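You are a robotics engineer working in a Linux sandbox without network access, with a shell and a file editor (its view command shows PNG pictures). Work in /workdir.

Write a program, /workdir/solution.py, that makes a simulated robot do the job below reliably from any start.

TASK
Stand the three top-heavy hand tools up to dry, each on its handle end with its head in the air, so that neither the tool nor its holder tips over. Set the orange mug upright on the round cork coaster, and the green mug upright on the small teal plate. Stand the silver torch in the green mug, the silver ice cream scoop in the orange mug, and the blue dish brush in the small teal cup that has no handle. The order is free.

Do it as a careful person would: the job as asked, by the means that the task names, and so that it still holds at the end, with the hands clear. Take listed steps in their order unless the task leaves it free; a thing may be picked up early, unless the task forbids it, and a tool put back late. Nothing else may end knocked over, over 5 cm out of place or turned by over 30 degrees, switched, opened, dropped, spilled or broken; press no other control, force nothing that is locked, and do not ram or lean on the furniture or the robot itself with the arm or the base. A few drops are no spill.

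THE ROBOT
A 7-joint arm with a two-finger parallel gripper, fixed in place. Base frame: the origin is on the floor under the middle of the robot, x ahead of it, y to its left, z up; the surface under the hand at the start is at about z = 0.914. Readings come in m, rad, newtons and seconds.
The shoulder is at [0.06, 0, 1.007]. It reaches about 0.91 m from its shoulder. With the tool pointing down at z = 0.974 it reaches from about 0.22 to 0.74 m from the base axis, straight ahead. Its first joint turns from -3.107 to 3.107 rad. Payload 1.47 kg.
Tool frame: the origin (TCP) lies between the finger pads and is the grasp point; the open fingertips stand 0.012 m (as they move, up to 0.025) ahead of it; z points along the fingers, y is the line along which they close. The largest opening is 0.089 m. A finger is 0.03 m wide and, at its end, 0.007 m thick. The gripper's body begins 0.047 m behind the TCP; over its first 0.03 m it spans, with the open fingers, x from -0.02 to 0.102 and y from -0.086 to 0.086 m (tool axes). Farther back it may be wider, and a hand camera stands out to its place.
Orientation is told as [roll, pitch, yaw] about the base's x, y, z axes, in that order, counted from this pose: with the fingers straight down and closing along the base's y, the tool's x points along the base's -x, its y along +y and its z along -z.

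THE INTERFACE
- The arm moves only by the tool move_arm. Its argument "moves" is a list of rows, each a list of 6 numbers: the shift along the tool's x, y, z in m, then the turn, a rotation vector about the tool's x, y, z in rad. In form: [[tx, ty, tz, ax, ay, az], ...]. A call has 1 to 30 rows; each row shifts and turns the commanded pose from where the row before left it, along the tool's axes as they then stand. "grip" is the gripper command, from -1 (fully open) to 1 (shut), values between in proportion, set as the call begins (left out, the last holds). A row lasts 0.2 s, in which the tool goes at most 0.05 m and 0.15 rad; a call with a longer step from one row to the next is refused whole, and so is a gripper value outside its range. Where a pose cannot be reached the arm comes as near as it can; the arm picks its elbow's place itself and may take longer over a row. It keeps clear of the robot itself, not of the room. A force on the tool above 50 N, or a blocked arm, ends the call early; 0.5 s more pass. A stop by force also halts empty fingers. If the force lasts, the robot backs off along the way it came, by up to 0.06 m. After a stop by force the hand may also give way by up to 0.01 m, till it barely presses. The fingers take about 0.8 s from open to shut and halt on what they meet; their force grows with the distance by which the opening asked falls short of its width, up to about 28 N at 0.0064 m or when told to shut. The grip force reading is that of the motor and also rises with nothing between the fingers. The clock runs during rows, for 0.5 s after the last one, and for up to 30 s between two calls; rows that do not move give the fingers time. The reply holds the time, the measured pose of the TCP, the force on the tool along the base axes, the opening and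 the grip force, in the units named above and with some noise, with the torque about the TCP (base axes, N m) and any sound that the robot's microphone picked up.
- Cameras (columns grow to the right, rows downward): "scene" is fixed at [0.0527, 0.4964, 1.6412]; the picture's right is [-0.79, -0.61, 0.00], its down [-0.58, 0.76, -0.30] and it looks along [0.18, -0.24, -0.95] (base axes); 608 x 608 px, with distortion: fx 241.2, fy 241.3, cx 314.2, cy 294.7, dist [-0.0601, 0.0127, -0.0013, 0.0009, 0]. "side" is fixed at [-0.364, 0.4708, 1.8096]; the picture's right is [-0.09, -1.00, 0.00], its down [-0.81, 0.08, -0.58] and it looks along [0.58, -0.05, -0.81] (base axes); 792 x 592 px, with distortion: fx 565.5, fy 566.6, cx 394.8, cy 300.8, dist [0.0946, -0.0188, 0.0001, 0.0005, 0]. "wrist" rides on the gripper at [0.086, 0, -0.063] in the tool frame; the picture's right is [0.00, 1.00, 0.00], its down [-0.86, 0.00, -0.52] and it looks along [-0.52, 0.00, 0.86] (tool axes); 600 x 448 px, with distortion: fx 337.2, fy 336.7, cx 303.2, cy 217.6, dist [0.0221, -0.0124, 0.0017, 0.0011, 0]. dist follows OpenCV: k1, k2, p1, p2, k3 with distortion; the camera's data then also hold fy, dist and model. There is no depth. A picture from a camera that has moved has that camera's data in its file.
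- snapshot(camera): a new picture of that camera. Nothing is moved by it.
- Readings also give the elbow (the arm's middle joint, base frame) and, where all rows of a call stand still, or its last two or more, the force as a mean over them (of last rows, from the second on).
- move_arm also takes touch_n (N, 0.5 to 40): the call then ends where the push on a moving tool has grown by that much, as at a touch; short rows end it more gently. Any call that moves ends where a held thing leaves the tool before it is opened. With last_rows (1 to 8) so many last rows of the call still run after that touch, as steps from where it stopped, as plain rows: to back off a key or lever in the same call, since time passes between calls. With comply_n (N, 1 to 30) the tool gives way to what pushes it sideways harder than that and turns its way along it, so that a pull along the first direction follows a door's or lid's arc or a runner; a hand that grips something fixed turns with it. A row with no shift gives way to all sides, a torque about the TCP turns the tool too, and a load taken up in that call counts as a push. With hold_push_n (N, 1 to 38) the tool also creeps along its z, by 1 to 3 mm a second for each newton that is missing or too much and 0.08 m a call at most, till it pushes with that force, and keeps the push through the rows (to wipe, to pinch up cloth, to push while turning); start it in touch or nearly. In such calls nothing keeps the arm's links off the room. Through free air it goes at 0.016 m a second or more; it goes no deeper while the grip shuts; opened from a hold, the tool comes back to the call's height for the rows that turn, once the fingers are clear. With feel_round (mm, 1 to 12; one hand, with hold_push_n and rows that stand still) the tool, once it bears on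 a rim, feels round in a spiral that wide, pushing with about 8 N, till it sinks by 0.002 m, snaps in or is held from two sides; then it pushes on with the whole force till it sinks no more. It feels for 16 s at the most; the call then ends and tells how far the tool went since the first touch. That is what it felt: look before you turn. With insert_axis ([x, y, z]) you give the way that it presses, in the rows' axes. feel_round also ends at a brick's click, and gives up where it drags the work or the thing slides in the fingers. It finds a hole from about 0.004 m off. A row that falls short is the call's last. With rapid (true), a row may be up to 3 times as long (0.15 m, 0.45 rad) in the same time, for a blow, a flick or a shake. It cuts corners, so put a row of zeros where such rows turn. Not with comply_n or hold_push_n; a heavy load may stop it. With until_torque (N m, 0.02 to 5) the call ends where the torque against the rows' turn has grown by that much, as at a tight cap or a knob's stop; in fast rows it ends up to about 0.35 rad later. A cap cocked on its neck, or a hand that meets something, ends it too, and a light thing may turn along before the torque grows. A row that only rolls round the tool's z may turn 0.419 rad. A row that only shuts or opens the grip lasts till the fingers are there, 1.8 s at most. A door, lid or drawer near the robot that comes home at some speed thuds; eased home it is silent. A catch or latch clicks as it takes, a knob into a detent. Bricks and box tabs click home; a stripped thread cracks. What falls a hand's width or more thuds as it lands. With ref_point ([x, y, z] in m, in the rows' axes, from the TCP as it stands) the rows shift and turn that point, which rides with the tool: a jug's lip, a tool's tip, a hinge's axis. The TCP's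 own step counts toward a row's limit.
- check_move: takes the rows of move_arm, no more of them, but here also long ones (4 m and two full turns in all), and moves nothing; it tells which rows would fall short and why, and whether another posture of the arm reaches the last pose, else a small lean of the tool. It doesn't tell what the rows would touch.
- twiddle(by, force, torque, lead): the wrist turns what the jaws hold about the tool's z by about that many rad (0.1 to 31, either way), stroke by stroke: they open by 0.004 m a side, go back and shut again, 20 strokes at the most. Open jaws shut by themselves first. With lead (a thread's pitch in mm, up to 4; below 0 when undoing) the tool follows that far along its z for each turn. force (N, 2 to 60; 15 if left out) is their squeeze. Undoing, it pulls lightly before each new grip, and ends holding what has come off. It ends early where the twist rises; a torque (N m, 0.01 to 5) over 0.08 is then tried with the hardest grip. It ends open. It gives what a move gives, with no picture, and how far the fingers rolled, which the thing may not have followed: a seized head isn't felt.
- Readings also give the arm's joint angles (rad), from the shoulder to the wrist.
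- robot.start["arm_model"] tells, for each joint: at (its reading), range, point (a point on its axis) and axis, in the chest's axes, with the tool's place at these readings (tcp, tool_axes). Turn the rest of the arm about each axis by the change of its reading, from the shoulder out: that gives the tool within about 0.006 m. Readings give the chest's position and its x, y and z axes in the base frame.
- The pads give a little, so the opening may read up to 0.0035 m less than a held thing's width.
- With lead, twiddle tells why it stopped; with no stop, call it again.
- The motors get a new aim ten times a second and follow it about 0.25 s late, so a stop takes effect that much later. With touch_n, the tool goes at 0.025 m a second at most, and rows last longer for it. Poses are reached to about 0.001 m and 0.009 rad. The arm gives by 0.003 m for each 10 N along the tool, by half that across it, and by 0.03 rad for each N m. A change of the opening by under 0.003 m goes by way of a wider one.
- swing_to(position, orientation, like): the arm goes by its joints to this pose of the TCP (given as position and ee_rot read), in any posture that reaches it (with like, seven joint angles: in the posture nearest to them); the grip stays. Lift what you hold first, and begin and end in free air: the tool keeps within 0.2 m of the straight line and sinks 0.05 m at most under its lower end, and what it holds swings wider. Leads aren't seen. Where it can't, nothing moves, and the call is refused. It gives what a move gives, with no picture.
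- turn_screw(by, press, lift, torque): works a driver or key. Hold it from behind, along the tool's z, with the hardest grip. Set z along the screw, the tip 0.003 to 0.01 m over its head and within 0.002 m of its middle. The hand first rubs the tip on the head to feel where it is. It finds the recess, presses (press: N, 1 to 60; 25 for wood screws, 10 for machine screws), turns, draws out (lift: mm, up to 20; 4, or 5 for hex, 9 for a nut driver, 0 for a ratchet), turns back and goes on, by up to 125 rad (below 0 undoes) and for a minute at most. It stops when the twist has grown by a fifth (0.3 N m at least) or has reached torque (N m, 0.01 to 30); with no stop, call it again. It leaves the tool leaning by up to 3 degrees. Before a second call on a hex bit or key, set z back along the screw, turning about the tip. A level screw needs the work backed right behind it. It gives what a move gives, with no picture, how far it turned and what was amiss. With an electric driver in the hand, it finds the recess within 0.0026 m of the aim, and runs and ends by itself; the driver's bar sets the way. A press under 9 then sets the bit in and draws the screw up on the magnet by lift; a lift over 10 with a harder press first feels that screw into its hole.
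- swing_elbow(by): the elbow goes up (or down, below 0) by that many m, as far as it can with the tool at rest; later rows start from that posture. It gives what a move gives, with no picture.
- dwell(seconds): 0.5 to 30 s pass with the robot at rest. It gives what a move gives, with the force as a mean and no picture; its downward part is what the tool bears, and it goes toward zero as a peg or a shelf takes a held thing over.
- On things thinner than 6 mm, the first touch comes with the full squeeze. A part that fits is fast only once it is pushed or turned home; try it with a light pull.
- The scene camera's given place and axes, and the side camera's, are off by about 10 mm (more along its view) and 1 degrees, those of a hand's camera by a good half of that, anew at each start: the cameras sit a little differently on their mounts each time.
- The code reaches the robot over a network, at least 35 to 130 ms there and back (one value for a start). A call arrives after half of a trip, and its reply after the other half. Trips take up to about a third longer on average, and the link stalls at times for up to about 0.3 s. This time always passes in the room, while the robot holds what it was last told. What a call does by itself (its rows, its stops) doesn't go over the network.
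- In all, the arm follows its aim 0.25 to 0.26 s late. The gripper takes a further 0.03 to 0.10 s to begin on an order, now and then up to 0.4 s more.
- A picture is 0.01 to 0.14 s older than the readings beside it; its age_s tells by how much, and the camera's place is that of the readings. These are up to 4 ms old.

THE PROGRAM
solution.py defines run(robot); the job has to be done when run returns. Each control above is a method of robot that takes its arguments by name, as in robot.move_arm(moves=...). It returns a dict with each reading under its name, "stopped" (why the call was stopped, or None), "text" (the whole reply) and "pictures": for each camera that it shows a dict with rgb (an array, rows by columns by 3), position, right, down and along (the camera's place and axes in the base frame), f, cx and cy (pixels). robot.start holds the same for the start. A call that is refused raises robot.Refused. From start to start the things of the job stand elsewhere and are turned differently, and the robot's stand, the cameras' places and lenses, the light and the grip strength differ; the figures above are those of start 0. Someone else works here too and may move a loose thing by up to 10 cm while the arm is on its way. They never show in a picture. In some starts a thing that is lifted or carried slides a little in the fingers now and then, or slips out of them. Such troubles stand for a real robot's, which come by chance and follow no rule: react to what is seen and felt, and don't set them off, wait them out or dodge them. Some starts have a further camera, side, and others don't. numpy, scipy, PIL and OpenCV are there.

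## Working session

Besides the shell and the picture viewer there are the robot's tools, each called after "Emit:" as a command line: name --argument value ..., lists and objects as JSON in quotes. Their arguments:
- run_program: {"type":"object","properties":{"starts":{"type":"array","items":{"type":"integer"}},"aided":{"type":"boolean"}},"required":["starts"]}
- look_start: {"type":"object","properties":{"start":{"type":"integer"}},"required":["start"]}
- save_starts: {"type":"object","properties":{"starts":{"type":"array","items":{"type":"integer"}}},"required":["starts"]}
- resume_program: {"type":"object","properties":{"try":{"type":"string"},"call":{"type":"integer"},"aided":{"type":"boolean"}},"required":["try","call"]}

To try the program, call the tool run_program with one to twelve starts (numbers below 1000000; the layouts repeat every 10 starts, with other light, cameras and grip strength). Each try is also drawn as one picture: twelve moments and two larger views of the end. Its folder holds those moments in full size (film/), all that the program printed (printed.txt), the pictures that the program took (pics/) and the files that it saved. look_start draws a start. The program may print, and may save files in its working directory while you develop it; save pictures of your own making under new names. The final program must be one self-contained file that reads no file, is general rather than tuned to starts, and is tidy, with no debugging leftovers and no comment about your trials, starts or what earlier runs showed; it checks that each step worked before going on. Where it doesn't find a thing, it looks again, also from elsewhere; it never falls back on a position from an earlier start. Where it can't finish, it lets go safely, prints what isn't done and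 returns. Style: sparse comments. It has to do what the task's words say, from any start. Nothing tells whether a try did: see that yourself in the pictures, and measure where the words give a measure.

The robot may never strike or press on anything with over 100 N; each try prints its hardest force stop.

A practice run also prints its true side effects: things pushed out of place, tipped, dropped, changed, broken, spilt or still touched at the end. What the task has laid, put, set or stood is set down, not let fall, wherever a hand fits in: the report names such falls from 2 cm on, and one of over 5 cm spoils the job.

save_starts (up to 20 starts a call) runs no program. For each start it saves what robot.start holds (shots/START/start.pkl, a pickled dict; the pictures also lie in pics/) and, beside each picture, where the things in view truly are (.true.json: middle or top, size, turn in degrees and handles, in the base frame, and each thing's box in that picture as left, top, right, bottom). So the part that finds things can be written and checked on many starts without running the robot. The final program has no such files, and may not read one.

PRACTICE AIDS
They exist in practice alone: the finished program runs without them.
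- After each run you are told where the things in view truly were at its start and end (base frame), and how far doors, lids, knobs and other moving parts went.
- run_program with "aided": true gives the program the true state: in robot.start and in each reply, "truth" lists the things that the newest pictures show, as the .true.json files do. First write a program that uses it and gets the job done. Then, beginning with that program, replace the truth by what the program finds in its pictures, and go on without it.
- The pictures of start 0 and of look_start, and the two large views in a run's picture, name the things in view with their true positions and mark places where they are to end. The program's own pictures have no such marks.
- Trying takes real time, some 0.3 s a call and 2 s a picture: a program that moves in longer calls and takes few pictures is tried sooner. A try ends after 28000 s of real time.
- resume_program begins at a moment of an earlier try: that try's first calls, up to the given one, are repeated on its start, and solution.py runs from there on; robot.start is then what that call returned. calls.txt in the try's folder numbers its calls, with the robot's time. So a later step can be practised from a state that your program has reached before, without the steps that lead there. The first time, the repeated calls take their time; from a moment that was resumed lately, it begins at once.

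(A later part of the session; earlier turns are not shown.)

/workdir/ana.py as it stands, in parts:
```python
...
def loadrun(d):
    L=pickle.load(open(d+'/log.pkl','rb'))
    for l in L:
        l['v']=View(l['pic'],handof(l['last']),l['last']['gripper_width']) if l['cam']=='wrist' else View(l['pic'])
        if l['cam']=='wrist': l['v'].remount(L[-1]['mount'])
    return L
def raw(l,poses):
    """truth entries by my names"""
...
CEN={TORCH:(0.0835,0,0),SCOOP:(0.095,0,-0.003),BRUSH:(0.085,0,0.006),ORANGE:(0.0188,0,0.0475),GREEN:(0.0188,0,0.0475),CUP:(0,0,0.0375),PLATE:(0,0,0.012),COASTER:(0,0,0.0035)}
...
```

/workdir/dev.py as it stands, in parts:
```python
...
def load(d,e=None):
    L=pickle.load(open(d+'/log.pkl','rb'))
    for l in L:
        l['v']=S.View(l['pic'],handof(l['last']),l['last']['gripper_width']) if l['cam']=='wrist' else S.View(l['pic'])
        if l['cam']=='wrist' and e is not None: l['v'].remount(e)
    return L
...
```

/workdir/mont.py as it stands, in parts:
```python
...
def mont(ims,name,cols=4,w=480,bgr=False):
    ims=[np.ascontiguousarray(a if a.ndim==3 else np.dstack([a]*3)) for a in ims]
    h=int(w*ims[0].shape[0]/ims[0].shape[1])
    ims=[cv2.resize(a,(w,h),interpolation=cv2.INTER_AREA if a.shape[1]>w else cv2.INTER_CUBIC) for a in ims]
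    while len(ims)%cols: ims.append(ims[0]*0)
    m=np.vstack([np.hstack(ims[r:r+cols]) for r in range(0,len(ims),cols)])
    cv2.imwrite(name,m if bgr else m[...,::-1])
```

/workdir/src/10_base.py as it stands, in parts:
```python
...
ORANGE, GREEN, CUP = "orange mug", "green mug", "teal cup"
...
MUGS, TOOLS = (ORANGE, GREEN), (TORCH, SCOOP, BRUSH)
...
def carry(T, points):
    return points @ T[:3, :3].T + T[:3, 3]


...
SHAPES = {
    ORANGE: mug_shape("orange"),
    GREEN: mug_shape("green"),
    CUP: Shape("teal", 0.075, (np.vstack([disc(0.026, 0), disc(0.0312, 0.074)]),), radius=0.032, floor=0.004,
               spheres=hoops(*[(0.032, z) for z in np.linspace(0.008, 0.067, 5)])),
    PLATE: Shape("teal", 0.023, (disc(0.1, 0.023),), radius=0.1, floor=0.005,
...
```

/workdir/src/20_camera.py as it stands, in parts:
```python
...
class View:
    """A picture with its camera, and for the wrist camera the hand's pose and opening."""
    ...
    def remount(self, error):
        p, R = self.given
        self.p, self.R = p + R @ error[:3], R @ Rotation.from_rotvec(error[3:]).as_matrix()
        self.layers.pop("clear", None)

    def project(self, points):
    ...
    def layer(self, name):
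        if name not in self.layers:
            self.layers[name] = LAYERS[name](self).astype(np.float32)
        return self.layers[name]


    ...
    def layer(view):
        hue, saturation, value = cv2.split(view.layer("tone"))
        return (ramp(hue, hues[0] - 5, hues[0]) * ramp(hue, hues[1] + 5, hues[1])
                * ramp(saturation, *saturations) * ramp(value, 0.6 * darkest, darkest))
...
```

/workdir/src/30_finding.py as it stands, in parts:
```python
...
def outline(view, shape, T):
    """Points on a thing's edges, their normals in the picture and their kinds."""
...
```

View /workdir/runs/007_start12/film.png

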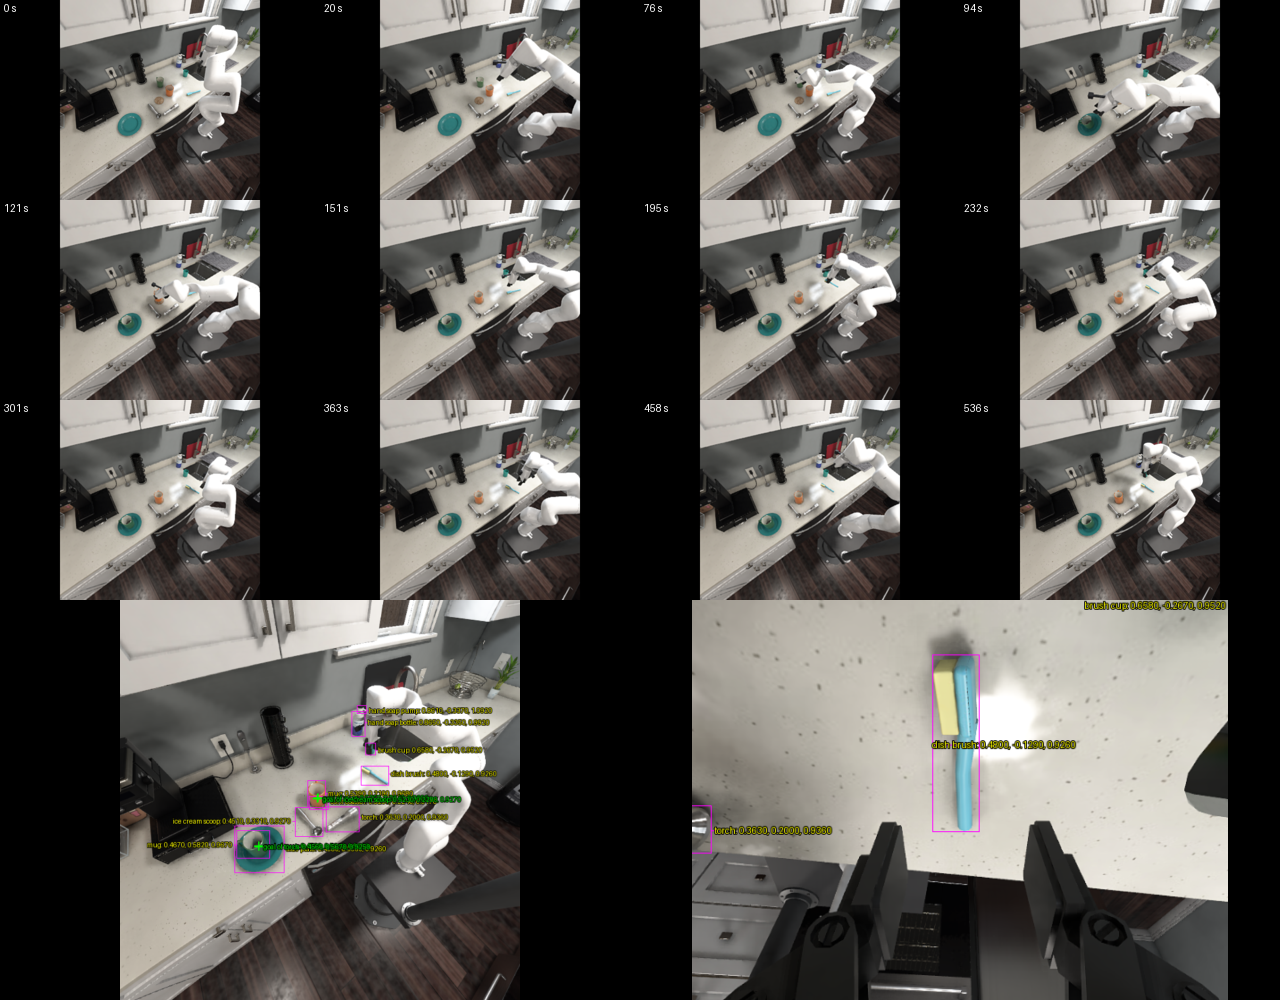

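```bash
cd /workdir; for s in 10 11 7; do echo == $s; grep -n -B4 -A3 'TROUBLE [st][th]' runs/007_start$s/log.txt | grep -v 'pic \|spot' | cut -c1-230 | head -36; done; echo; grep -A14 'TROUBLE stopped in row 18' runs/007_start7/log.txt | cut -c1-150
```

```text
== 10
43-29 74.8 move_arm transfer>pick 4 {} [0.5824, 0.654, 1.0408] w 0.0136 F [0.3, -0.1, -2.7] el 1.1766 J [0.8, 0.8, 0.1, 1.2, -0.0, 0.3, -0.1]
45-31 78.1 move_arm transfer>deliver>seek>travel 30 {} [0.3409, 0.6327, 1.0652] w 0.0 F [-0.8, 0.9, 1.0] el 1.2797 J [1.1, 0.2, 0.1, 1.9, -0.1, 0.0, 0.1] STOP stopped in row 12: the held thing left the tool; the commanded pose is 
46:TROUBLE stopped in row 12: the held thing left the tool; the commanded pose is now the measured one transfer>deliver>seek>travel
47-32 79.3 move_arm recover 3 {} [0.3415, 0.6336, 1.0951] w 0.0 F [0.4, 0.4, -1.0] el 1.2822 J [1.1, 0.2, 0.1, 1.9, -0.1, 0.1, 0.1]
49-34 85.2 move_arm transfer>find>seek>travel 7 {} [0.4525, 0.5375, 1.1572] w 0.0 F [0.2, -0.5, 0.3] el 1.2968 J [0.9, 0.1, 0.0, 1.9, -0.0, 0.2, 0.0]
--
238-159 289.6 move_arm transfer>pick 3 {'touch_n': 4} [0.2064, 0.4085, 0.9461] w 0.0657 F [-0.7, -0.3, -0.8] el 1.2986 J [0.2, -0.2, 0.9, 2.3, 0.4, 1.0, 1.7]
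239-160 291.3 move_arm transfer>pick 1 {'grip': 1.0} [0.2066, 0.4086, 0.9466] w 0.0437 F [-0.2, 0.3, -0.3] el 1.2986 J [0.2, -0.2, 0.9, 2.3, 0.4, 1.0, 1.7]
241-162 293.4 move_arm transfer>pick 4 {} [0.2076, 0.4077, 0.9858] w 0.0002 F [0.0, 1.1, 0.3] el 1.2992 J [0.2, -0.3, 0.9, 2.2, 0.4, 1.1, 1.7] STOP stopped in row 4: the held thing left the tool; the commanded pose is now the meas
242:TROUBLE stopped in row 4: the held thing left the tool; the commanded pose is now the measured one transfer>pick
243-163 295.2 move_arm recover 6 {} [0.2082, 0.4079, 1.0745] w 0.0002 F [0.1, 0.3, 0.0] el 1.2941 J [0.2, -0.3, 0.8, 2.0, 0.4, 1.4, 1.7]
245-165 301.4 move_arm transfer>find>seek>travel 27 {} [0.1576, 0.3972, 1.2105] w 0.0002 F [0.3, 0.5, 0.0] el 1.2751 J [0.8, -0.6, 0.3, 2.0, 0.3, 1.2, -0.2]
== 11
56-36 82.5 move_arm transfer>pick 4 {} [0.6408, 0.3674, 1.0399] w 0.0119 F [-0.2, 0.4, -3.9] el 1.2074 J [2.6, -0.8, -1.7, 1.7, -1.2, 0.7, 0.6]
58-38 86.7 move_arm transfer>deliver>seek>travel 29 {} [0.2865, 0.5932, 1.0646] w 0.0119 F [0.7, -0.4, -2.7] el 1.2435 J [3.1, -0.6, -1.6, 1.9, -1.1, 0.8, 0.8] !! out of reach, approached as far as the arm can: row 17 (row 17: joi
59:TROUBLE the arm fell short of its pose transfer>deliver>seek>travel
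60-39 90.7 move_arm recover>travel 17 {} [0.642, 0.3659, 1.0442] w 0.0119 F [-0.3, 1.1, -4.1] el 1.2104 J [2.6, -0.8, -1.8, 1.7, -1.1, 0.7, 0.6]
61-40 91.6 move_arm recover>set_down 2 {} [0.6412, 0.3656, 1.0392] w 0.0119 F [-0.7, 0.2, -3.1] el 1.2118 J [2.6, -0.8, -1.8, 1.7, -1.2, 0.7, 0.6]
62-41 94.2 move_arm recover>set_down 3 {'touch_n': 2.5} [0.6394, 0.3663, 1.0003] w 0.0119 F [-0.2, 0.2, -2.6] el 1.206 J [2.7, -0.8, -1.8, 1.7, -1.2, 0.6, 0.7] STOP stopped in row 2: the force on the tool changed by as much as was
--
154-100 187.1 move_arm transfer>pick 4 {} [0.432, 0.4583, 0.9859] w 0.028 F [-0.8, 0.5, -0.6] el 1.2511 J [1.3, 0.5, -0.5, 1.4, 0.1, 1.3, -1.6]
156-102 190.3 move_arm transfer>deliver>seek>travel 25 {} [0.4851, 0.4205, 1.0609] w 0.0001 F [-0.3, -0.2, -0.2] el 1.2838 J [1.2, 0.2, -0.6, 1.7, 0.5, 1.1, -1.1] STOP stopped in row 13: the held thing left the tool; the commanded
157:TROUBLE stopped in row 13: the held thing left the tool; the commanded pose is now the measured one transfer>deliver>seek>travel
158-103 191.5 move_arm recover 3 {} [0.485, 0.4216, 1.0904] w 0.0001 F [0.1, -0.1, -0.3] el 1.2825 J [1.2, 0.2, -0.6, 1.6, 0.5, 1.2, -1.0]
160-105 195.2 move_arm transfer>find>seek>travel 10 {} [0.4007, 0.358, 1.199] w 0.0001 F [-0.3, -0.3, 0.8] el 1.2923 J [1.1, -0.4, -0.2, 2.0, -0.2, 0.8, 0.1]
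--
175-114 209.8 move_arm transfer>pick 4 {} [0.4244, 0.4223, 0.9838] w 0.0279 F [-0.3, 0.6, 0.1] el 1.2679 J [1.3, 0.3, -0.4, 1.6, -0.0, 1.3, -1.3]
177-116 211.9 move_arm transfer>deliver>seek>travel 30 {} [0.4405, 0.4174, 1.007] w 0.0 F [0.8, -0.4, 1.1] el 1.2718 J [1.2, 0.3, -0.5, 1.6, 0.2, 1.3, -1.2] STOP stopped in row 7: the held thing left the tool; the commanded pose i
178:TROUBLE stopped in row 7: the held thing left the tool; the commanded pose is now the measured one transfer>deliver>seek>travel
179-117 213.5 move_arm recover 5 {} [0.4401, 0.4188, 1.0741] w 0.0 F [0.3, 0.0, -0.2] el 1.2686 J [1.2, 0.3, -0.5, 1.3, 0.2, 1.5, -1.2]
181-119 218.3 move_arm transfer>find>seek>travel 16 {} [0.3939, 0.3261, 1.2031] w 0.0 F [0.1, -0.1, 0.2] el 1.2923 J [1.1, -0.5, -0.2, 2.0, -0.2, 1.0, 0.1]
== 7
73-47 110.2 move_arm transfer>pick 3 {'touch_n': 4} [0.1509, 0.4363, 0.9469] w 0.0652 F [0.6, -0.5, 0.3] el 1.2979 J [2.1, 0.1, -0.8, 2.0, 0.1, 1.2, 0.5]
74-48 111.9 move_arm transfer>pick 1 {'grip': 1.0} [0.1516, 0.4362, 0.9472] w 0.0439 F [-0.2, 0.2, 0.2] el 1.2979 J [2.1, 0.0, -0.8, 2.0, 0.1, 1.2, 0.5]
76-50 113.9 move_arm transfer>pick 4 {} [0.1517, 0.4367, 0.9857] w 0.0001 F [0.0, 0.9, -0.5] el 1.3009 J [2.1, 0.0, -0.8, 2.0, 0.1, 1.3, 0.5] STOP stopped in row 4: the held thing left the tool; the commanded pose is now the measu
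77:TROUBLE stopped in row 4: the held thing left the tool; the commanded pose is now the measured one transfer>pick
78-51 115.7 move_arm recover 6 {} [0.1519, 0.436, 1.0745] w 0.0001 F [-0.4, 0.4, -0.5] el 1.3029 J [2.1, -0.0, -0.7, 1.7, 0.1, 1.6, 0.6]
80-53 120.3 move_arm transfer>find>seek>travel 10 {} [0.1104, 0.3694, 1.2132] w 0.0001 F [0.3, -0.3, -0.6] el 1.2604 J [2.2, -0.7, -0.4, 2.0, -0.4, 1.4, 0.4]
--
203-133 238.0 move_arm transfer>pick 4 {} [0.0117, 0.4717, 0.9864] w 0.0182 F [-0.4, -0.7, -0.9] el 1.3014 J [1.2, -0.1, 0.4, 2.1, 0.1, 1.0, 2.4]
205-135 242.3 move_arm transfer>deliver>seek>travel 26 {} [0.2289, 0.4693, 1.103] w 0.0 F [3.1, -1.5, 1.5] el 1.3017 J [1.3, -0.3, 0.1, 2.1, -0.6, 0.9, 1.2] STOP stopped in row 18: the held thing left the tool; the commanded pose 
206:TROUBLE stopped in row 18: the held thing left the tool; the commanded pose is now the measured one transfer>deliver>seek>travel
207-136 243.5 move_arm recover 3 {} [0.2249, 0.4705, 1.1313] w 0.0 F [0.3, 0.0, 0.0] el 1.2984 J [1.3, -0.3, 0.1, 2.1, -0.6, 1.0, 1.1]
209-138 247.3 move_arm transfer>find>seek>travel 15 {} [-0.0007, 0.4301, 1.2084] w 0.0 F [-0.6, 0.0, 0.1] el 1.2905 J [1.8, -0.5, -0.1, 2.0, -0.0, 1.1, 0.0]
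--
240:TROUBLE the ice cream scoop is not to be seen transfer>find
241-158 288.0 move_arm recover 3 {} [0.4943, 0.3015, 1.2587] w 0.0 F [-1.3, -0.1, 0.1] el 1.271 J [1.8, -0.6, -0.8, 1.9, -0.8, 1.0, 0.5]
243-160 293.4 move_arm transfer>find>seek>travel 23 {} [-0.0027, 0.4293, 1.2055] w 0.0 F [0.0, 0.6, 0.5] el 1.2775 J [2.4, -0.6, -0.4, 2.0, -0.4, 1.1, 0.3]
--
312:TROUBLE there is no room to take the ice cream scoop transfer>approach
313-203 388.1 move_arm recover 3 {} [0.5727, 0.122, 1.26] w 0.0 F [0.7, 0.2, 0.4] el 1.2961 J [0.8, -0.4, -0.4, 1.9, -0.3, 0.8, 0.2]
315-205 391.7 move_arm transfer>find>seek>travel 14 {} [0.8092, -0.0599, 1.1528] w 0.0 F [0.7, 0.0, 0.2] el 1.2563 J [0.4, 0.4, -0.6, 1.5, 0.6, 0.3, -0.4]
318:TROUBLE there is no room to take the ice cream scoop transfer>approach
319-207 393.9 move_arm recover 3 {} [0.8088, -0.0604, 1.1837] w 0.0 F [0.8, 0.7, -0.3] el 1.2561 J [0.4, 0.4, -0.6, 1.4, 0.5, 0.4, -0.3]
321-209 396.2 move_arm transfer>find>seek>travel 8 {} [0.8056, -0.228, 1.1534] w 0.0 F [0.3, -0.4, 0.1] el 1.2369 J [0.1, 0.5, -0.6, 1.3, 0.6, 0.4, -0.4]
324:TROUBLE there is no room to take the ice cream scoop transfer>approach
325-211 398.3 move_arm recover 3 {} [0.8058, -0.2287, 1.1824] w 0.0 F [0.3, 1.4, 0.6] el 1.2324 J [0.1, 0.6, -0.6, 1.3, 0.6, 0.4, -0.3]
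327-213 400.2 move_arm transfer>find>seek>travel 6 {} [0.8702, -0.127, 1.1492] w 0.0 F [-0.4, -0.3, -0.7] el 1.1962 J [0.2, 0.7, -0.5, 1.1, 0.6, 0.4, -0.3]
330:TROUBLE there is no room to take the ice cream scoop transfer>approach
331-215 401.6 move_arm recover 3 {} [0.8721, -0.1278, 1.1793] w 0.0 F [0.2, -0.3, 0.0] el 1.1925 J [0.1, 0.7, -0.5, 0.9, 0.6, 0.5, -0.3]
333-217 404.2 move_arm transfer>find>seek>travel 9 {} [0.8664, -0.1337, 1.1531] w 0.0 F [-0.4, 0.5, -1.0] el 1.2006 J [0.2, 0.7, -0.5, 1.1, 0.6, 0.4, -0.3]
336:TROUBLE there is no room to take the ice cream scoop transfer>approach
337-219 405.6 move_arm recover 3 {} [0.8664, -0.1338, 1.1831] w 0.0 F [0.6, -0.3, 0.0] el 1.197 J [0.1, 0.7, -0.5, 1.0, 0.6, 0.5, -0.3]
339-END 475.7818510532379 [-0.001 -0.    -0.01   0.002  0.    -0.003] (np.float64(0.8000000000000003), np.float64(0.245)) {'cork coaster': array([0.254, 0.551, 0.914]), 'teal plate': array([0.068, 0.676, 0.914]), 'teal cup': array

TROUBLE stopped in row 18: the held thing left the tool; the commanded pose is now the measured one transfer>deliver>seek>travel
136 243.5 move_arm recover 3 {} [0.2249, 0.4705, 1.1313] w 0.0 F [0.3, 0.0, 0.0] el 1.2984 J [1.3, -0.3, 0.1, 2.1, -0.6, 1.0, 1.1]
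137 pic 50 recover
138 247.3 move_arm transfer>find>seek>travel 15 {} [-0.0007, 0.4301, 1.2084] w 0.0 F [-0.6, 0.0, 0.1] el 1.2905 J [1.8, -0.5, -0.1, 2.0, -0.0, 1.1, 0.
139 pic 51 transfer>find>seek
   spot teal plate 0.95 0.66 [0.067 0.675 0.914] 0
   spot orange mug 0.90 0.43 [0.249 0.555 0.921] -150
   spot green mug 0.89 0.49 [0.07  0.676 0.919] -138
140 250.9 move_arm transfer>find>seek>travel 6 {} [-0.1181, 0.4119, 1.2104] w 0.0 F [0.9, 0.8, 0.3] el 1.2893 J [2.6, -0.5, -0.4, 1.9, -0.5, 1.2, 0.6]
141 pic 52 transfer>find>seek
   spot ice cream scoop 0.35 1.00 [0.067 0.325 0.929] 140
   spot teal plate 0.88 0.66 [0.066 0.675 0.914] 0
   spot green mug 0.90 0.49 [0.07  0.676 0.919] 21
142 252.7 move_arm transfer>find>survey 1 {'grip': 1.0} [-0.1178, 0.412, 1.2104] w 0.0 F [0.0, 0.1, 0.7] el 1.2893 J [2.6, -0.5, -0.4, 1.9, -0.5, 1.2,
143 259.3 move_arm transfer>find>survey>travel 30 {} [0.4152, 0.0578, 1.2299] w 0.0 F [-0.1, 0.1, -0.2] el 1.1688 J [1.7, -1.1, -0.6, 1.9, -0.9, 1.8, 
```

View /workdir/runs/007_start7/film.png

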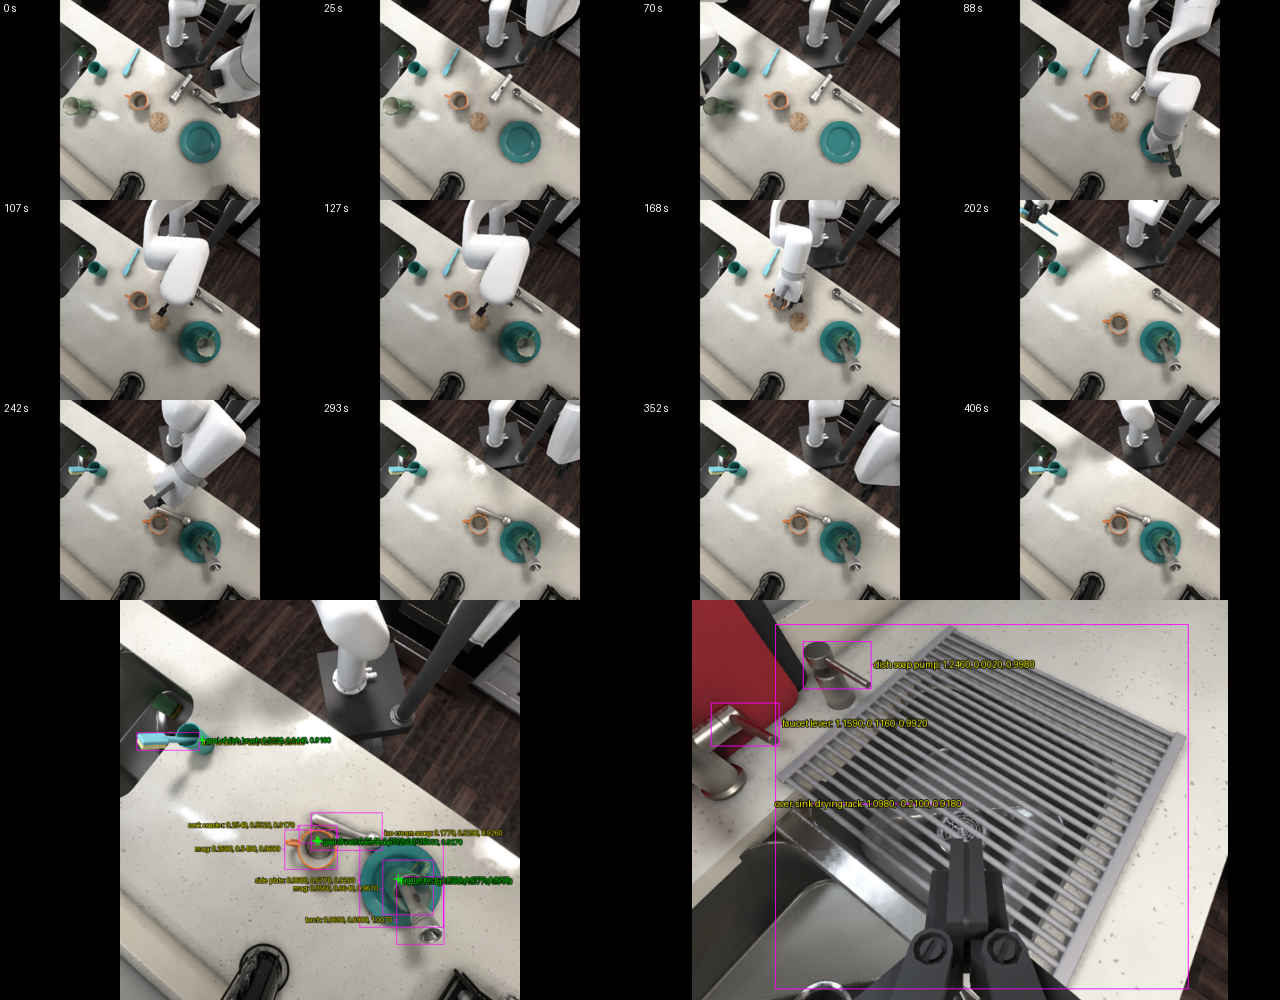

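```bash
cd /workdir; cat mont.py; head -c 900 runs/007_start12/calls.txt; cat > t6.py <<'E'
from ana import *
ims=[]
for d,ii,nm in (('007_start12',(42,43,64),'dish brush'),('007_start11',(38,39,40),'dish brush'),('007_start7',(50,51,53),'ice cream scoop'),('007_start13',(36,37,39),'ice cream scoop')):
    L=loadrun('runs/'+d)
    for i in ii:
        ims.append(L[i]['v'].rgb)
    print(d,[t for t in L[ii[1]]['truth'] if t['name']==nm])
cv2.imwrite('v/a.png',cv2.resize(np.vstack([np.hstack(ims[i:i+3]) for i in range(0,12,3)]),None,fx=.75,fy=.75,interpolation=cv2.INTER_AREA)[...,::-1])
E
python t6.py
```

```text
import cv2, numpy as np
def mont(ims,name,cols=4,w=480,bgr=False):
    ims=[np.ascontiguousarray(a if a.ndim==3 else np.dstack([a]*3)) for a in ims]
    h=int(w*ims[0].shape[0]/ims[0].shape[1])
    ims=[cv2.resize(a,(w,h),interpolation=cv2.INTER_AREA if a.shape[1]>w else cv2.INTER_CUBIC) for a in ims]
    while len(ims)%cols: ims.append(ims[0]*0)
    m=np.vstack([np.hstack(ims[r:r+cols]) for r in range(0,len(ims),cols)])
    cv2.imwrite(name,m if bgr else m[...,::-1])
1 3.5 s swing_to
2 5.1 s move_arm
3 6.7 s move_arm
4 6.8 s snapshot
5 9.2 s move_arm
6 9.3 s snapshot
7 13.8 s move_arm
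8 13.9 s snapshot
9 16.1 s move_arm
10 16.2 s snapshot
11 20.4 s move_arm
12 20.5 s snapshot
13 22.9 s move_arm
14 23.0 s snapshot
15 25.2 s move_arm
16 25.3 s snapshot
17 28.3 s move_arm
18 28.4 s snapshot
19 31.6 s move_arm
20 31.7 s snapshot
21 64.5 s move_arm
22 64.6 s snapshot
23 67.9 s move_arm
24 70.1 s move_arm
25 70.1 s snapshot
26 71.6 s move_arm
27 74.6 s move_arm
28 75.8 s move_arm
29 75.9 s snapshot
30 77.3 s move_arm
31 77.4 s snapshot
32 81.4 s move_arm
33 81.5 s snapshot
34 85.8 s move_arm
35 85.9 s snapshot
36 86.9 s move_arm
37 89.2 s move_arm
38 89.3 s snapshot
39 90.3 s move_arm
40 91.9 s move_arm
41 94.0 s move_arm
42 94.1 s snapshot
43 101.1 s move_arm
44 101.2 s snapshot
45 103.5 s move_arm
46 105.5 s move_arm
47 105.6 s snapshot
48 108.8 s move_a007_start12 [{'name': 'dish brush', 'centre': [0.431, -0.156, 0.926], 'size': [0.17, 0.028, 0.029], 'yaw': 18.0, 'tilt': 81, 'foot_top_z': [0.907, 0.946]}]
007_start11 [{'name': 'dish brush', 'centre': [0.455, 0.376, 0.923], 'size': [0.17, 0.028, 0.029], 'yaw': 126.0, 'tilt': 174, 'foot_top_z': [0.9, 0.946]}]
007_start7 [{'name': 'ice cream scoop', 'centre': [0.177, 0.529, 0.926], 'size': [0.19, 0.048, 0.026], 'yaw': 149.0, 'tilt': 177, 'foot_top_z': [0.91, 0.942], 'handles': [[0.214, 0.507, 0.927]]}]
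007_start13 [{'name': 'ice cream scoop', 'centre': [0.155, 0.475, 0.961], 'size': [0.19, 0.048, 0.026], 'yaw': -46.0, 'tilt': 7, 'foot_top_z': [0.936, 0.985], 'handles': [[0.126, 0.505, 0.955]]}]
```

View /workdir/v/a.png

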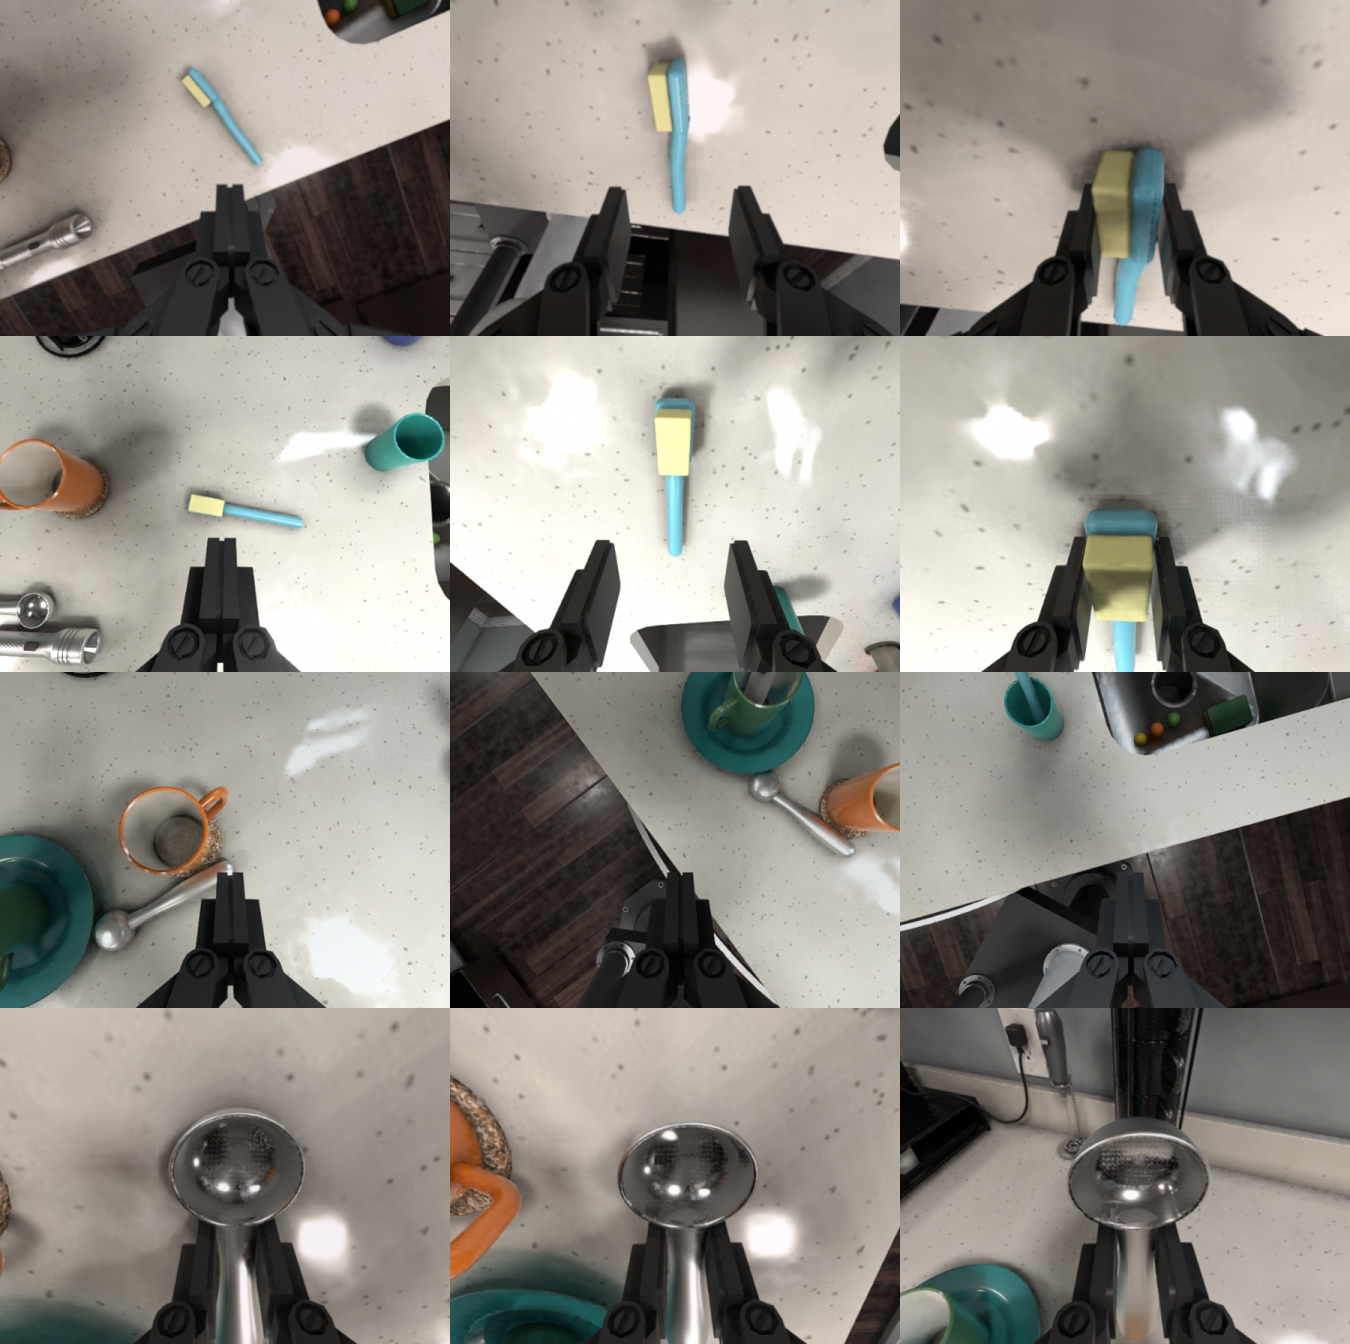

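```bash
cd /workdir; cat > t7.py <<'E'
from ana import *
for d in sorted(glob.glob('runs/00[567]*')):
    L=loadrun(d); s=d[5:]+' '; prev=None
    for i,l in enumerate(L):
        n=l['held']
        if not n: prev=None; continue
        P=dict(l['poses']); P[n]=l['v'].hand@l['grip']; R=raw(l,P)
        if n not in R: continue
        t=R[n]; H=l['v'].hand; e=H[:3,:3].T@(t['centre']-carry(P[n],np.array(CEN[n])))*1000
        dt=t['tilt']-np.degrees(np.arccos(min(P[n][2,2],1)))
        cur=np.r_[e,dt]
        if prev is None: s+=f'\n    {n[:3]} '
        if prev is None or np.abs(cur-prev).max()>2.4: s+=f'{i}:({e[0]:.0f},{e[1]:.0f},{e[2]:.0f}|{dt:.0f}) '
        prev=cur
    print(s.replace('\n    ',' ; '))
E
python t7.py 2>/dev/null; grep -h ' J ' runs/007_start11/log.txt | head -32 | sed -E 's/ move_arm//; s/w .* el/el/; s/transfer>//' | cut -c1-150
```

```text
005_start1  ; gre 11:(1,4,0|0) 13:(1,2,2|4)  ; ora 19:(1,4,0|1)  ; dis 27:(0,-0,-1|0) 28:(7,-0,37|-0)  ; dis 32:(1,-1,-1|-0)  ; tor 41:(1,-1,-3|-3)  ; tor 45:(0,0,-3|-3)  ; ice 54:(-0,-0,-1|-2) 
006_start2  ; gre 9:(1,-5,0|0)  ; ora 17:(-0,-4,-1|0)  ; dis 25:(1,-0,-1|-0)  ; ice 34:(-0,-0,-1|-2)  ; tor 46:(0,-0,-3|-3) 
006_start3  ; gre 9:(-0,4,-1|0)  ; ora 19:(1,4,0|-0)  ; dis 27:(3,-0,-1|1)  ; ice 36:(-1,0,-1|-1) 39:(-2,2,-0|-2)  ; tor 45:(0,-1,-3|-3) 
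006_start4  ; gre 9:(0,5,-1|0)  ; ora 20:(1,3,-0|-0) 22:(0,4,5|6)  ; ice 28:(-1,-0,-1|0)  ; tor 37:(-0,-0,-3|-3)  ; dis 46:(1,1,-1|0) 48:(1,0,4|3) 
006_start5  ; ora 9:(-1,3,-2|0)  ; gre 17:(-1,-4,-2|0) 20:(-1,-4,2|5)  ; dis 25:(0,0,-1|0)  ; tor 35:(-0,-0,-3|-3)  ; ice 44:(-0,0,-1|2) 46:(-1,0,-1|-2) 
007_start10  ; gre 10:(1,7,-1|2) 11:(5,6,6|4)  ; gre 15:(1,3,-0|0) 17:(-5,3,6|1)  ; ora 23:(1,-4,0|-0) 24:(2,-4,3|3) 26:(3,-3,8|7)  ; ora 31:(-1,-4,-0|0)  ; dis 39:(1,0,-1|-0)  ; ice 48:(-1,0,-1|-2)  ; tor 58:(1,-1,-3|-3)  ; tor 63:(2,-3,-2|33) 65:(1,-3,-1|1) 
007_start11  ; gre 13:(2,6,1|-0)  ; gre 19:(-0,-5,-1|0)  ; ora 27:(1,4,1|0)  ; dis 35:(0,-1,-1|-0)  ; dis 40:(-3,0,4|174)  ; dis 45:(-0,0,-1|0)  ; tor 54:(1,-0,-3|-3)  ; ice 63:(-0,-0,-1|-1) 
007_start12  ; gre 11:(-0,-3,-1|-0)  ; ora 19:(-0,-4,-1|0) 20:(-3,-5,5|1)  ; dis 27:(-1,-0,-1|-0)  ; dis 32:(-1,0,-1|0)  ; dis 39:(0,-0,-1|0)  ; dis 64:(1,1,-0|83) 
007_start13  ; gre 11:(2,3,1|-0)  ; ora 19:(-1,5,-2|-0)  ; dis 27:(2,-0,-1|1)  ; ice 36:(-2,0,-1|-2) 37:(-2,0,5|5) 38:(-0,0,9|12) 44:(6,1,25|34)  ; tor 49:(-0,-1,-3|-3) 
007_start6  ; gre 9:(1,5,0|0)  ; ora 20:(1,4,0|-0)  ; dis 28:(-1,0,-1|-0)  ; tor 37:(2,-2,-3|-3)  ; ice 46:(-2,0,-1|-2) 48:(-1,-0,0|5) 
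007_start7  ; gre 10:(-0,5,-1|0)  ; tor 18:(2,-0,-3|-2)  ; tor 22:(2,-0,-3|-3)  ; ora 31:(-0,-4,-1|0)  ; dis 39:(1,-0,-1|0)  ; ice 48:(1,-0,-1|-2) 
007_start8  ; gre 9:(1,-3,0|0)  ; ora 17:(-0,-4,-1|0)  ; ice 25:(-1,1,-1|3) 27:(-2,1,-0|-2)  ; dis 34:(0,-0,-1|0)  ; tor 43:(2,-1,-3|-3) 
007_start9  ; gre 11:(1,-4,-0|-0)  ; ora 19:(1,3,-0|-0)  ; dis 27:(1,-0,-1|-0)  ; tor 36:(0,-0,-3|-3) 38:(-1,-1,1|0)  ; ice 45:(-1,0,-1|1) 47:(-0,0,-0|-2) 
1 2.8 swing_to  0 {} [0.0562, 0.3402, 1.23] el 1.2448 J [1.5, -0.8, 0.0, 2.2, 0.0, 1.2, -0.0]
2 4.3 survey 1 {'grip': 1.0} [0.056, 0.3402, 1.2302] el 1.2448 J [1.5, -0.8, 0.0, 2.2, 0.0, 1.2, -0.0]
3 5.9 survey>travel 5 {} [0.163, 0.345, 1.2299] el 1.2723 J [1.6, -0.6, -0.3, 2.0, 0.0, 1.4, -0.4]
5 9.2 survey>travel 9 {} [-0.0427, 0.3461, 1.2299] el 1.2666 J [2.7, -0.7, -0.4, 1.9, -0.6, 1.6, 0.9] !! out of reach, approached as far as the arm ca
7 16.4 survey>travel 26 {} [0.4176, -0.0302, 1.2268] el 1.1269 J [1.8, -1.3, -0.5, 1.9, -1.1, 2.0, 0.5]
9 18.8 survey>travel 9 {} [0.3801, 0.1647, 1.2302] el 1.226 J [2.0, -0.9, -0.5, 1.9, -0.9, 1.9, 1.1]
11 23.0 survey>travel 18 {} [0.2316, 0.3156, 1.2305] el 1.1859 J [2.5, -1.1, -0.6, 1.9, -0.8, 1.7, 0.3]
13 25.4 survey>travel 9 {} [0.0397, 0.3601, 1.2316] el 1.2634 J [2.6, -0.7, -0.4, 1.9, -0.6, 1.6, 0.9]
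15 27.7 survey>travel 8 {} [0.0585, 0.5294, 1.2292] el 1.2732 J [2.7, -0.6, -0.8, 2.0, -0.8, 0.9, 0.5]
17 30.7 survey>travel 12 {} [0.3355, 0.454, 1.2298] el 1.2539 J [2.3, -0.7, -0.9, 1.9, -0.9, 1.0, 0.6]
19 33.9 survey>travel 13 {} [0.5407, 0.2181, 1.2297] el 1.2345 J [1.9, -0.8, -0.9, 1.9, -1.1, 1.1, 0.7]
21 66.1 find>seek>travel 8 {} [0.4786, 0.3687, 1.1866] el 1.2465 J [2.2, -0.7, -1.0, 1.9, -1.0, 0.9, 0.7]
23 67.8 approach 1 {'grip': 0.21} [0.4786, 0.3685, 1.1866] el 1.2477 J [2.2, -0.7, -1.0, 1.9, -1.0, 0.9, 0.7]
24 69.9 approach>travel 8 {} [0.5953, 0.4214, 1.0713] el 1.213 J [2.7, -0.8, -1.7, 1.7, -1.1, 0.8, 0.6]
26 71.8 approach 1 {'grip': 0.21} [0.595, 0.4215, 1.0713] el 1.213 J [2.7, -0.8, -1.7, 1.7, -1.1, 0.8, 0.6]
27 73.2 approach>travel 4 {} [0.6319, 0.3745, 1.0708] el 1.2113 J [2.6, -0.8, -1.7, 1.7, -1.1, 0.8, 0.6]
29 74.5 approach 1 {'grip': 0.21} [0.6317, 0.3748, 1.071] el 1.2113 J [2.6, -0.8, -1.7, 1.7, -1.1, 0.8, 0.6]
30 75.5 approach>travel 2 {} [0.6412, 0.3652, 1.0711] el 1.2125 J [2.6, -0.8, -1.7, 1.6, -1.1, 0.8, 0.6]
32 77.0 pick 3 {} [0.6403, 0.3648, 1.0565] el 1.2104 J [2.6, -0.8, -1.7, 1.7, -1.2, 0.8, 0.6]
33 79.9 pick 3 {'touch_n': 4} [0.6413, 0.3661, 1.0] el 1.2 J [2.7, -0.8, -1.8, 1.7, -1.3, 0.7, 0.7]
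34 81.1 pick 1 {'grip': 1.0} [0.6408, 0.3667, 1.0002] el 1.1979 J [2.7, -0.8, -1.8, 1.7, -1.3, 0.7, 0.7]
36 82.5 pick 4 {} [0.6408, 0.3674, 1.0399] el 1.2074 J [2.6, -0.8, -1.7, 1.7, -1.2, 0.7, 0.6]
38 86.7 deliver>seek>travel 29 {} [0.2865, 0.5932, 1.0646] el 1.2435 J [3.1, -0.6, -1.6, 1.9, -1.1, 0.8, 0.8] !! out of reach, approached as far as th
39 90.7 recover>travel 17 {} [0.642, 0.3659, 1.0442] el 1.2104 J [2.6, -0.8, -1.8, 1.7, -1.1, 0.7, 0.6]
40 91.6 recover>set_down 2 {} [0.6412, 0.3656, 1.0392] el 1.2118 J [2.6, -0.8, -1.8, 1.7, -1.2, 0.7, 0.6]
41 94.2 recover>set_down 3 {'touch_n': 2.5} [0.6394, 0.3663, 1.0003] el 1.206 J [2.7, -0.8, -1.8, 1.7, -1.2, 0.6, 0.7] STOP stopped in row 2: the forc
43 95.4 recover>set_down 1 {'grip': 0.21} [0.6395, 0.3662, 1.0003] el 1.2039 J [2.7, -0.8, -1.8, 1.7, -1.2, 0.7, 0.7]
44 97.0 recover>set_down 5 {} [0.6382, 0.3661, 1.0688] el 1.2166 J [2.6, -0.7, -1.7, 1.7, -1.1, 0.8, 0.6]
45 98.1 recover 3 {} [0.6397, 0.3677, 1.0999] el 1.2227 J [2.7, -0.7, -1.7, 1.6, -1.1, 0.8, 0.5]
47 103.9 find>seek>travel 7 {} [0.5169, 0.3237, 1.1854] el 1.2526 J [2.0, -0.7, -1.0, 1.9, -1.0, 0.9, 0.6]
49 105.0 approach 1 {'grip': 0.21} [0.5172, 0.3237, 1.1853] el 1.2526 J [2.0, -0.7, -1.0, 1.9, -1.0, 0.9, 0.6]
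50 107.1 approach>travel 7 {} [0.5928, 0.418, 1.0704] el 1.2026 J [2.7, -0.8, -1.6, 1.7, -1.0, 0.8, 0.3]
```

```bash
cd /workdir; cat > t8.py <<'E'
from ana import *
# gather in-hand pictures with truth
D=[]
for d in sorted(glob.glob('runs/00[567]*')):
    L=loadrun(d)
    for i,l in enumerate(L):
        n=l['held']
        if not n: continue
        P=dict(l['poses']); P[n]=l['v'].hand@l['grip']; R=raw(l,P)
        if n not in R: continue
        D.append(dict(id=f'{d[-2:]}/{i}',name=n,pic=l['pic'],hand=l['v'].hand,width=l['v'].width,mount=L[-1]['mount'],grip=l['grip'],t=R[n],tag=l['tag']))
pickle.dump(D,open('H.pkl','wb')); print(len(D))
E
python t8.py; cat > t9.py <<'E'
from ana import *
D=pickle.load(open('H.pkl','rb'))
ims=[]
for n in TOOLS+(ORANGE,):
    c=[d for d in D if d['name']==n]
    for d in [c[0],c[7],c[18],c[-8]]:
        v=View(d['pic'],d['hand'],d['width']); v.remount(d['mount']); T=d['hand']@d['grip']
        im=v.rgb.copy(); im[v.layer('clear')<0.5]//=2
        p,nn,k=outline(v,SHAPES[n],T)
        for (x,y),kk in zip(v.project(p),k): cv2.circle(im,(int(x),int(y)),1,[(255,0,0),(0,255,0),(255,255,0)][kk],-1)
        cv2.putText(im,d['id'],(110,60),0,.6,(0,0,255),2)
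        ims.append(im[40:,100:500])
mont(ims,'v/a.png',4,400)
E
python t9.py
```

```text
340
```

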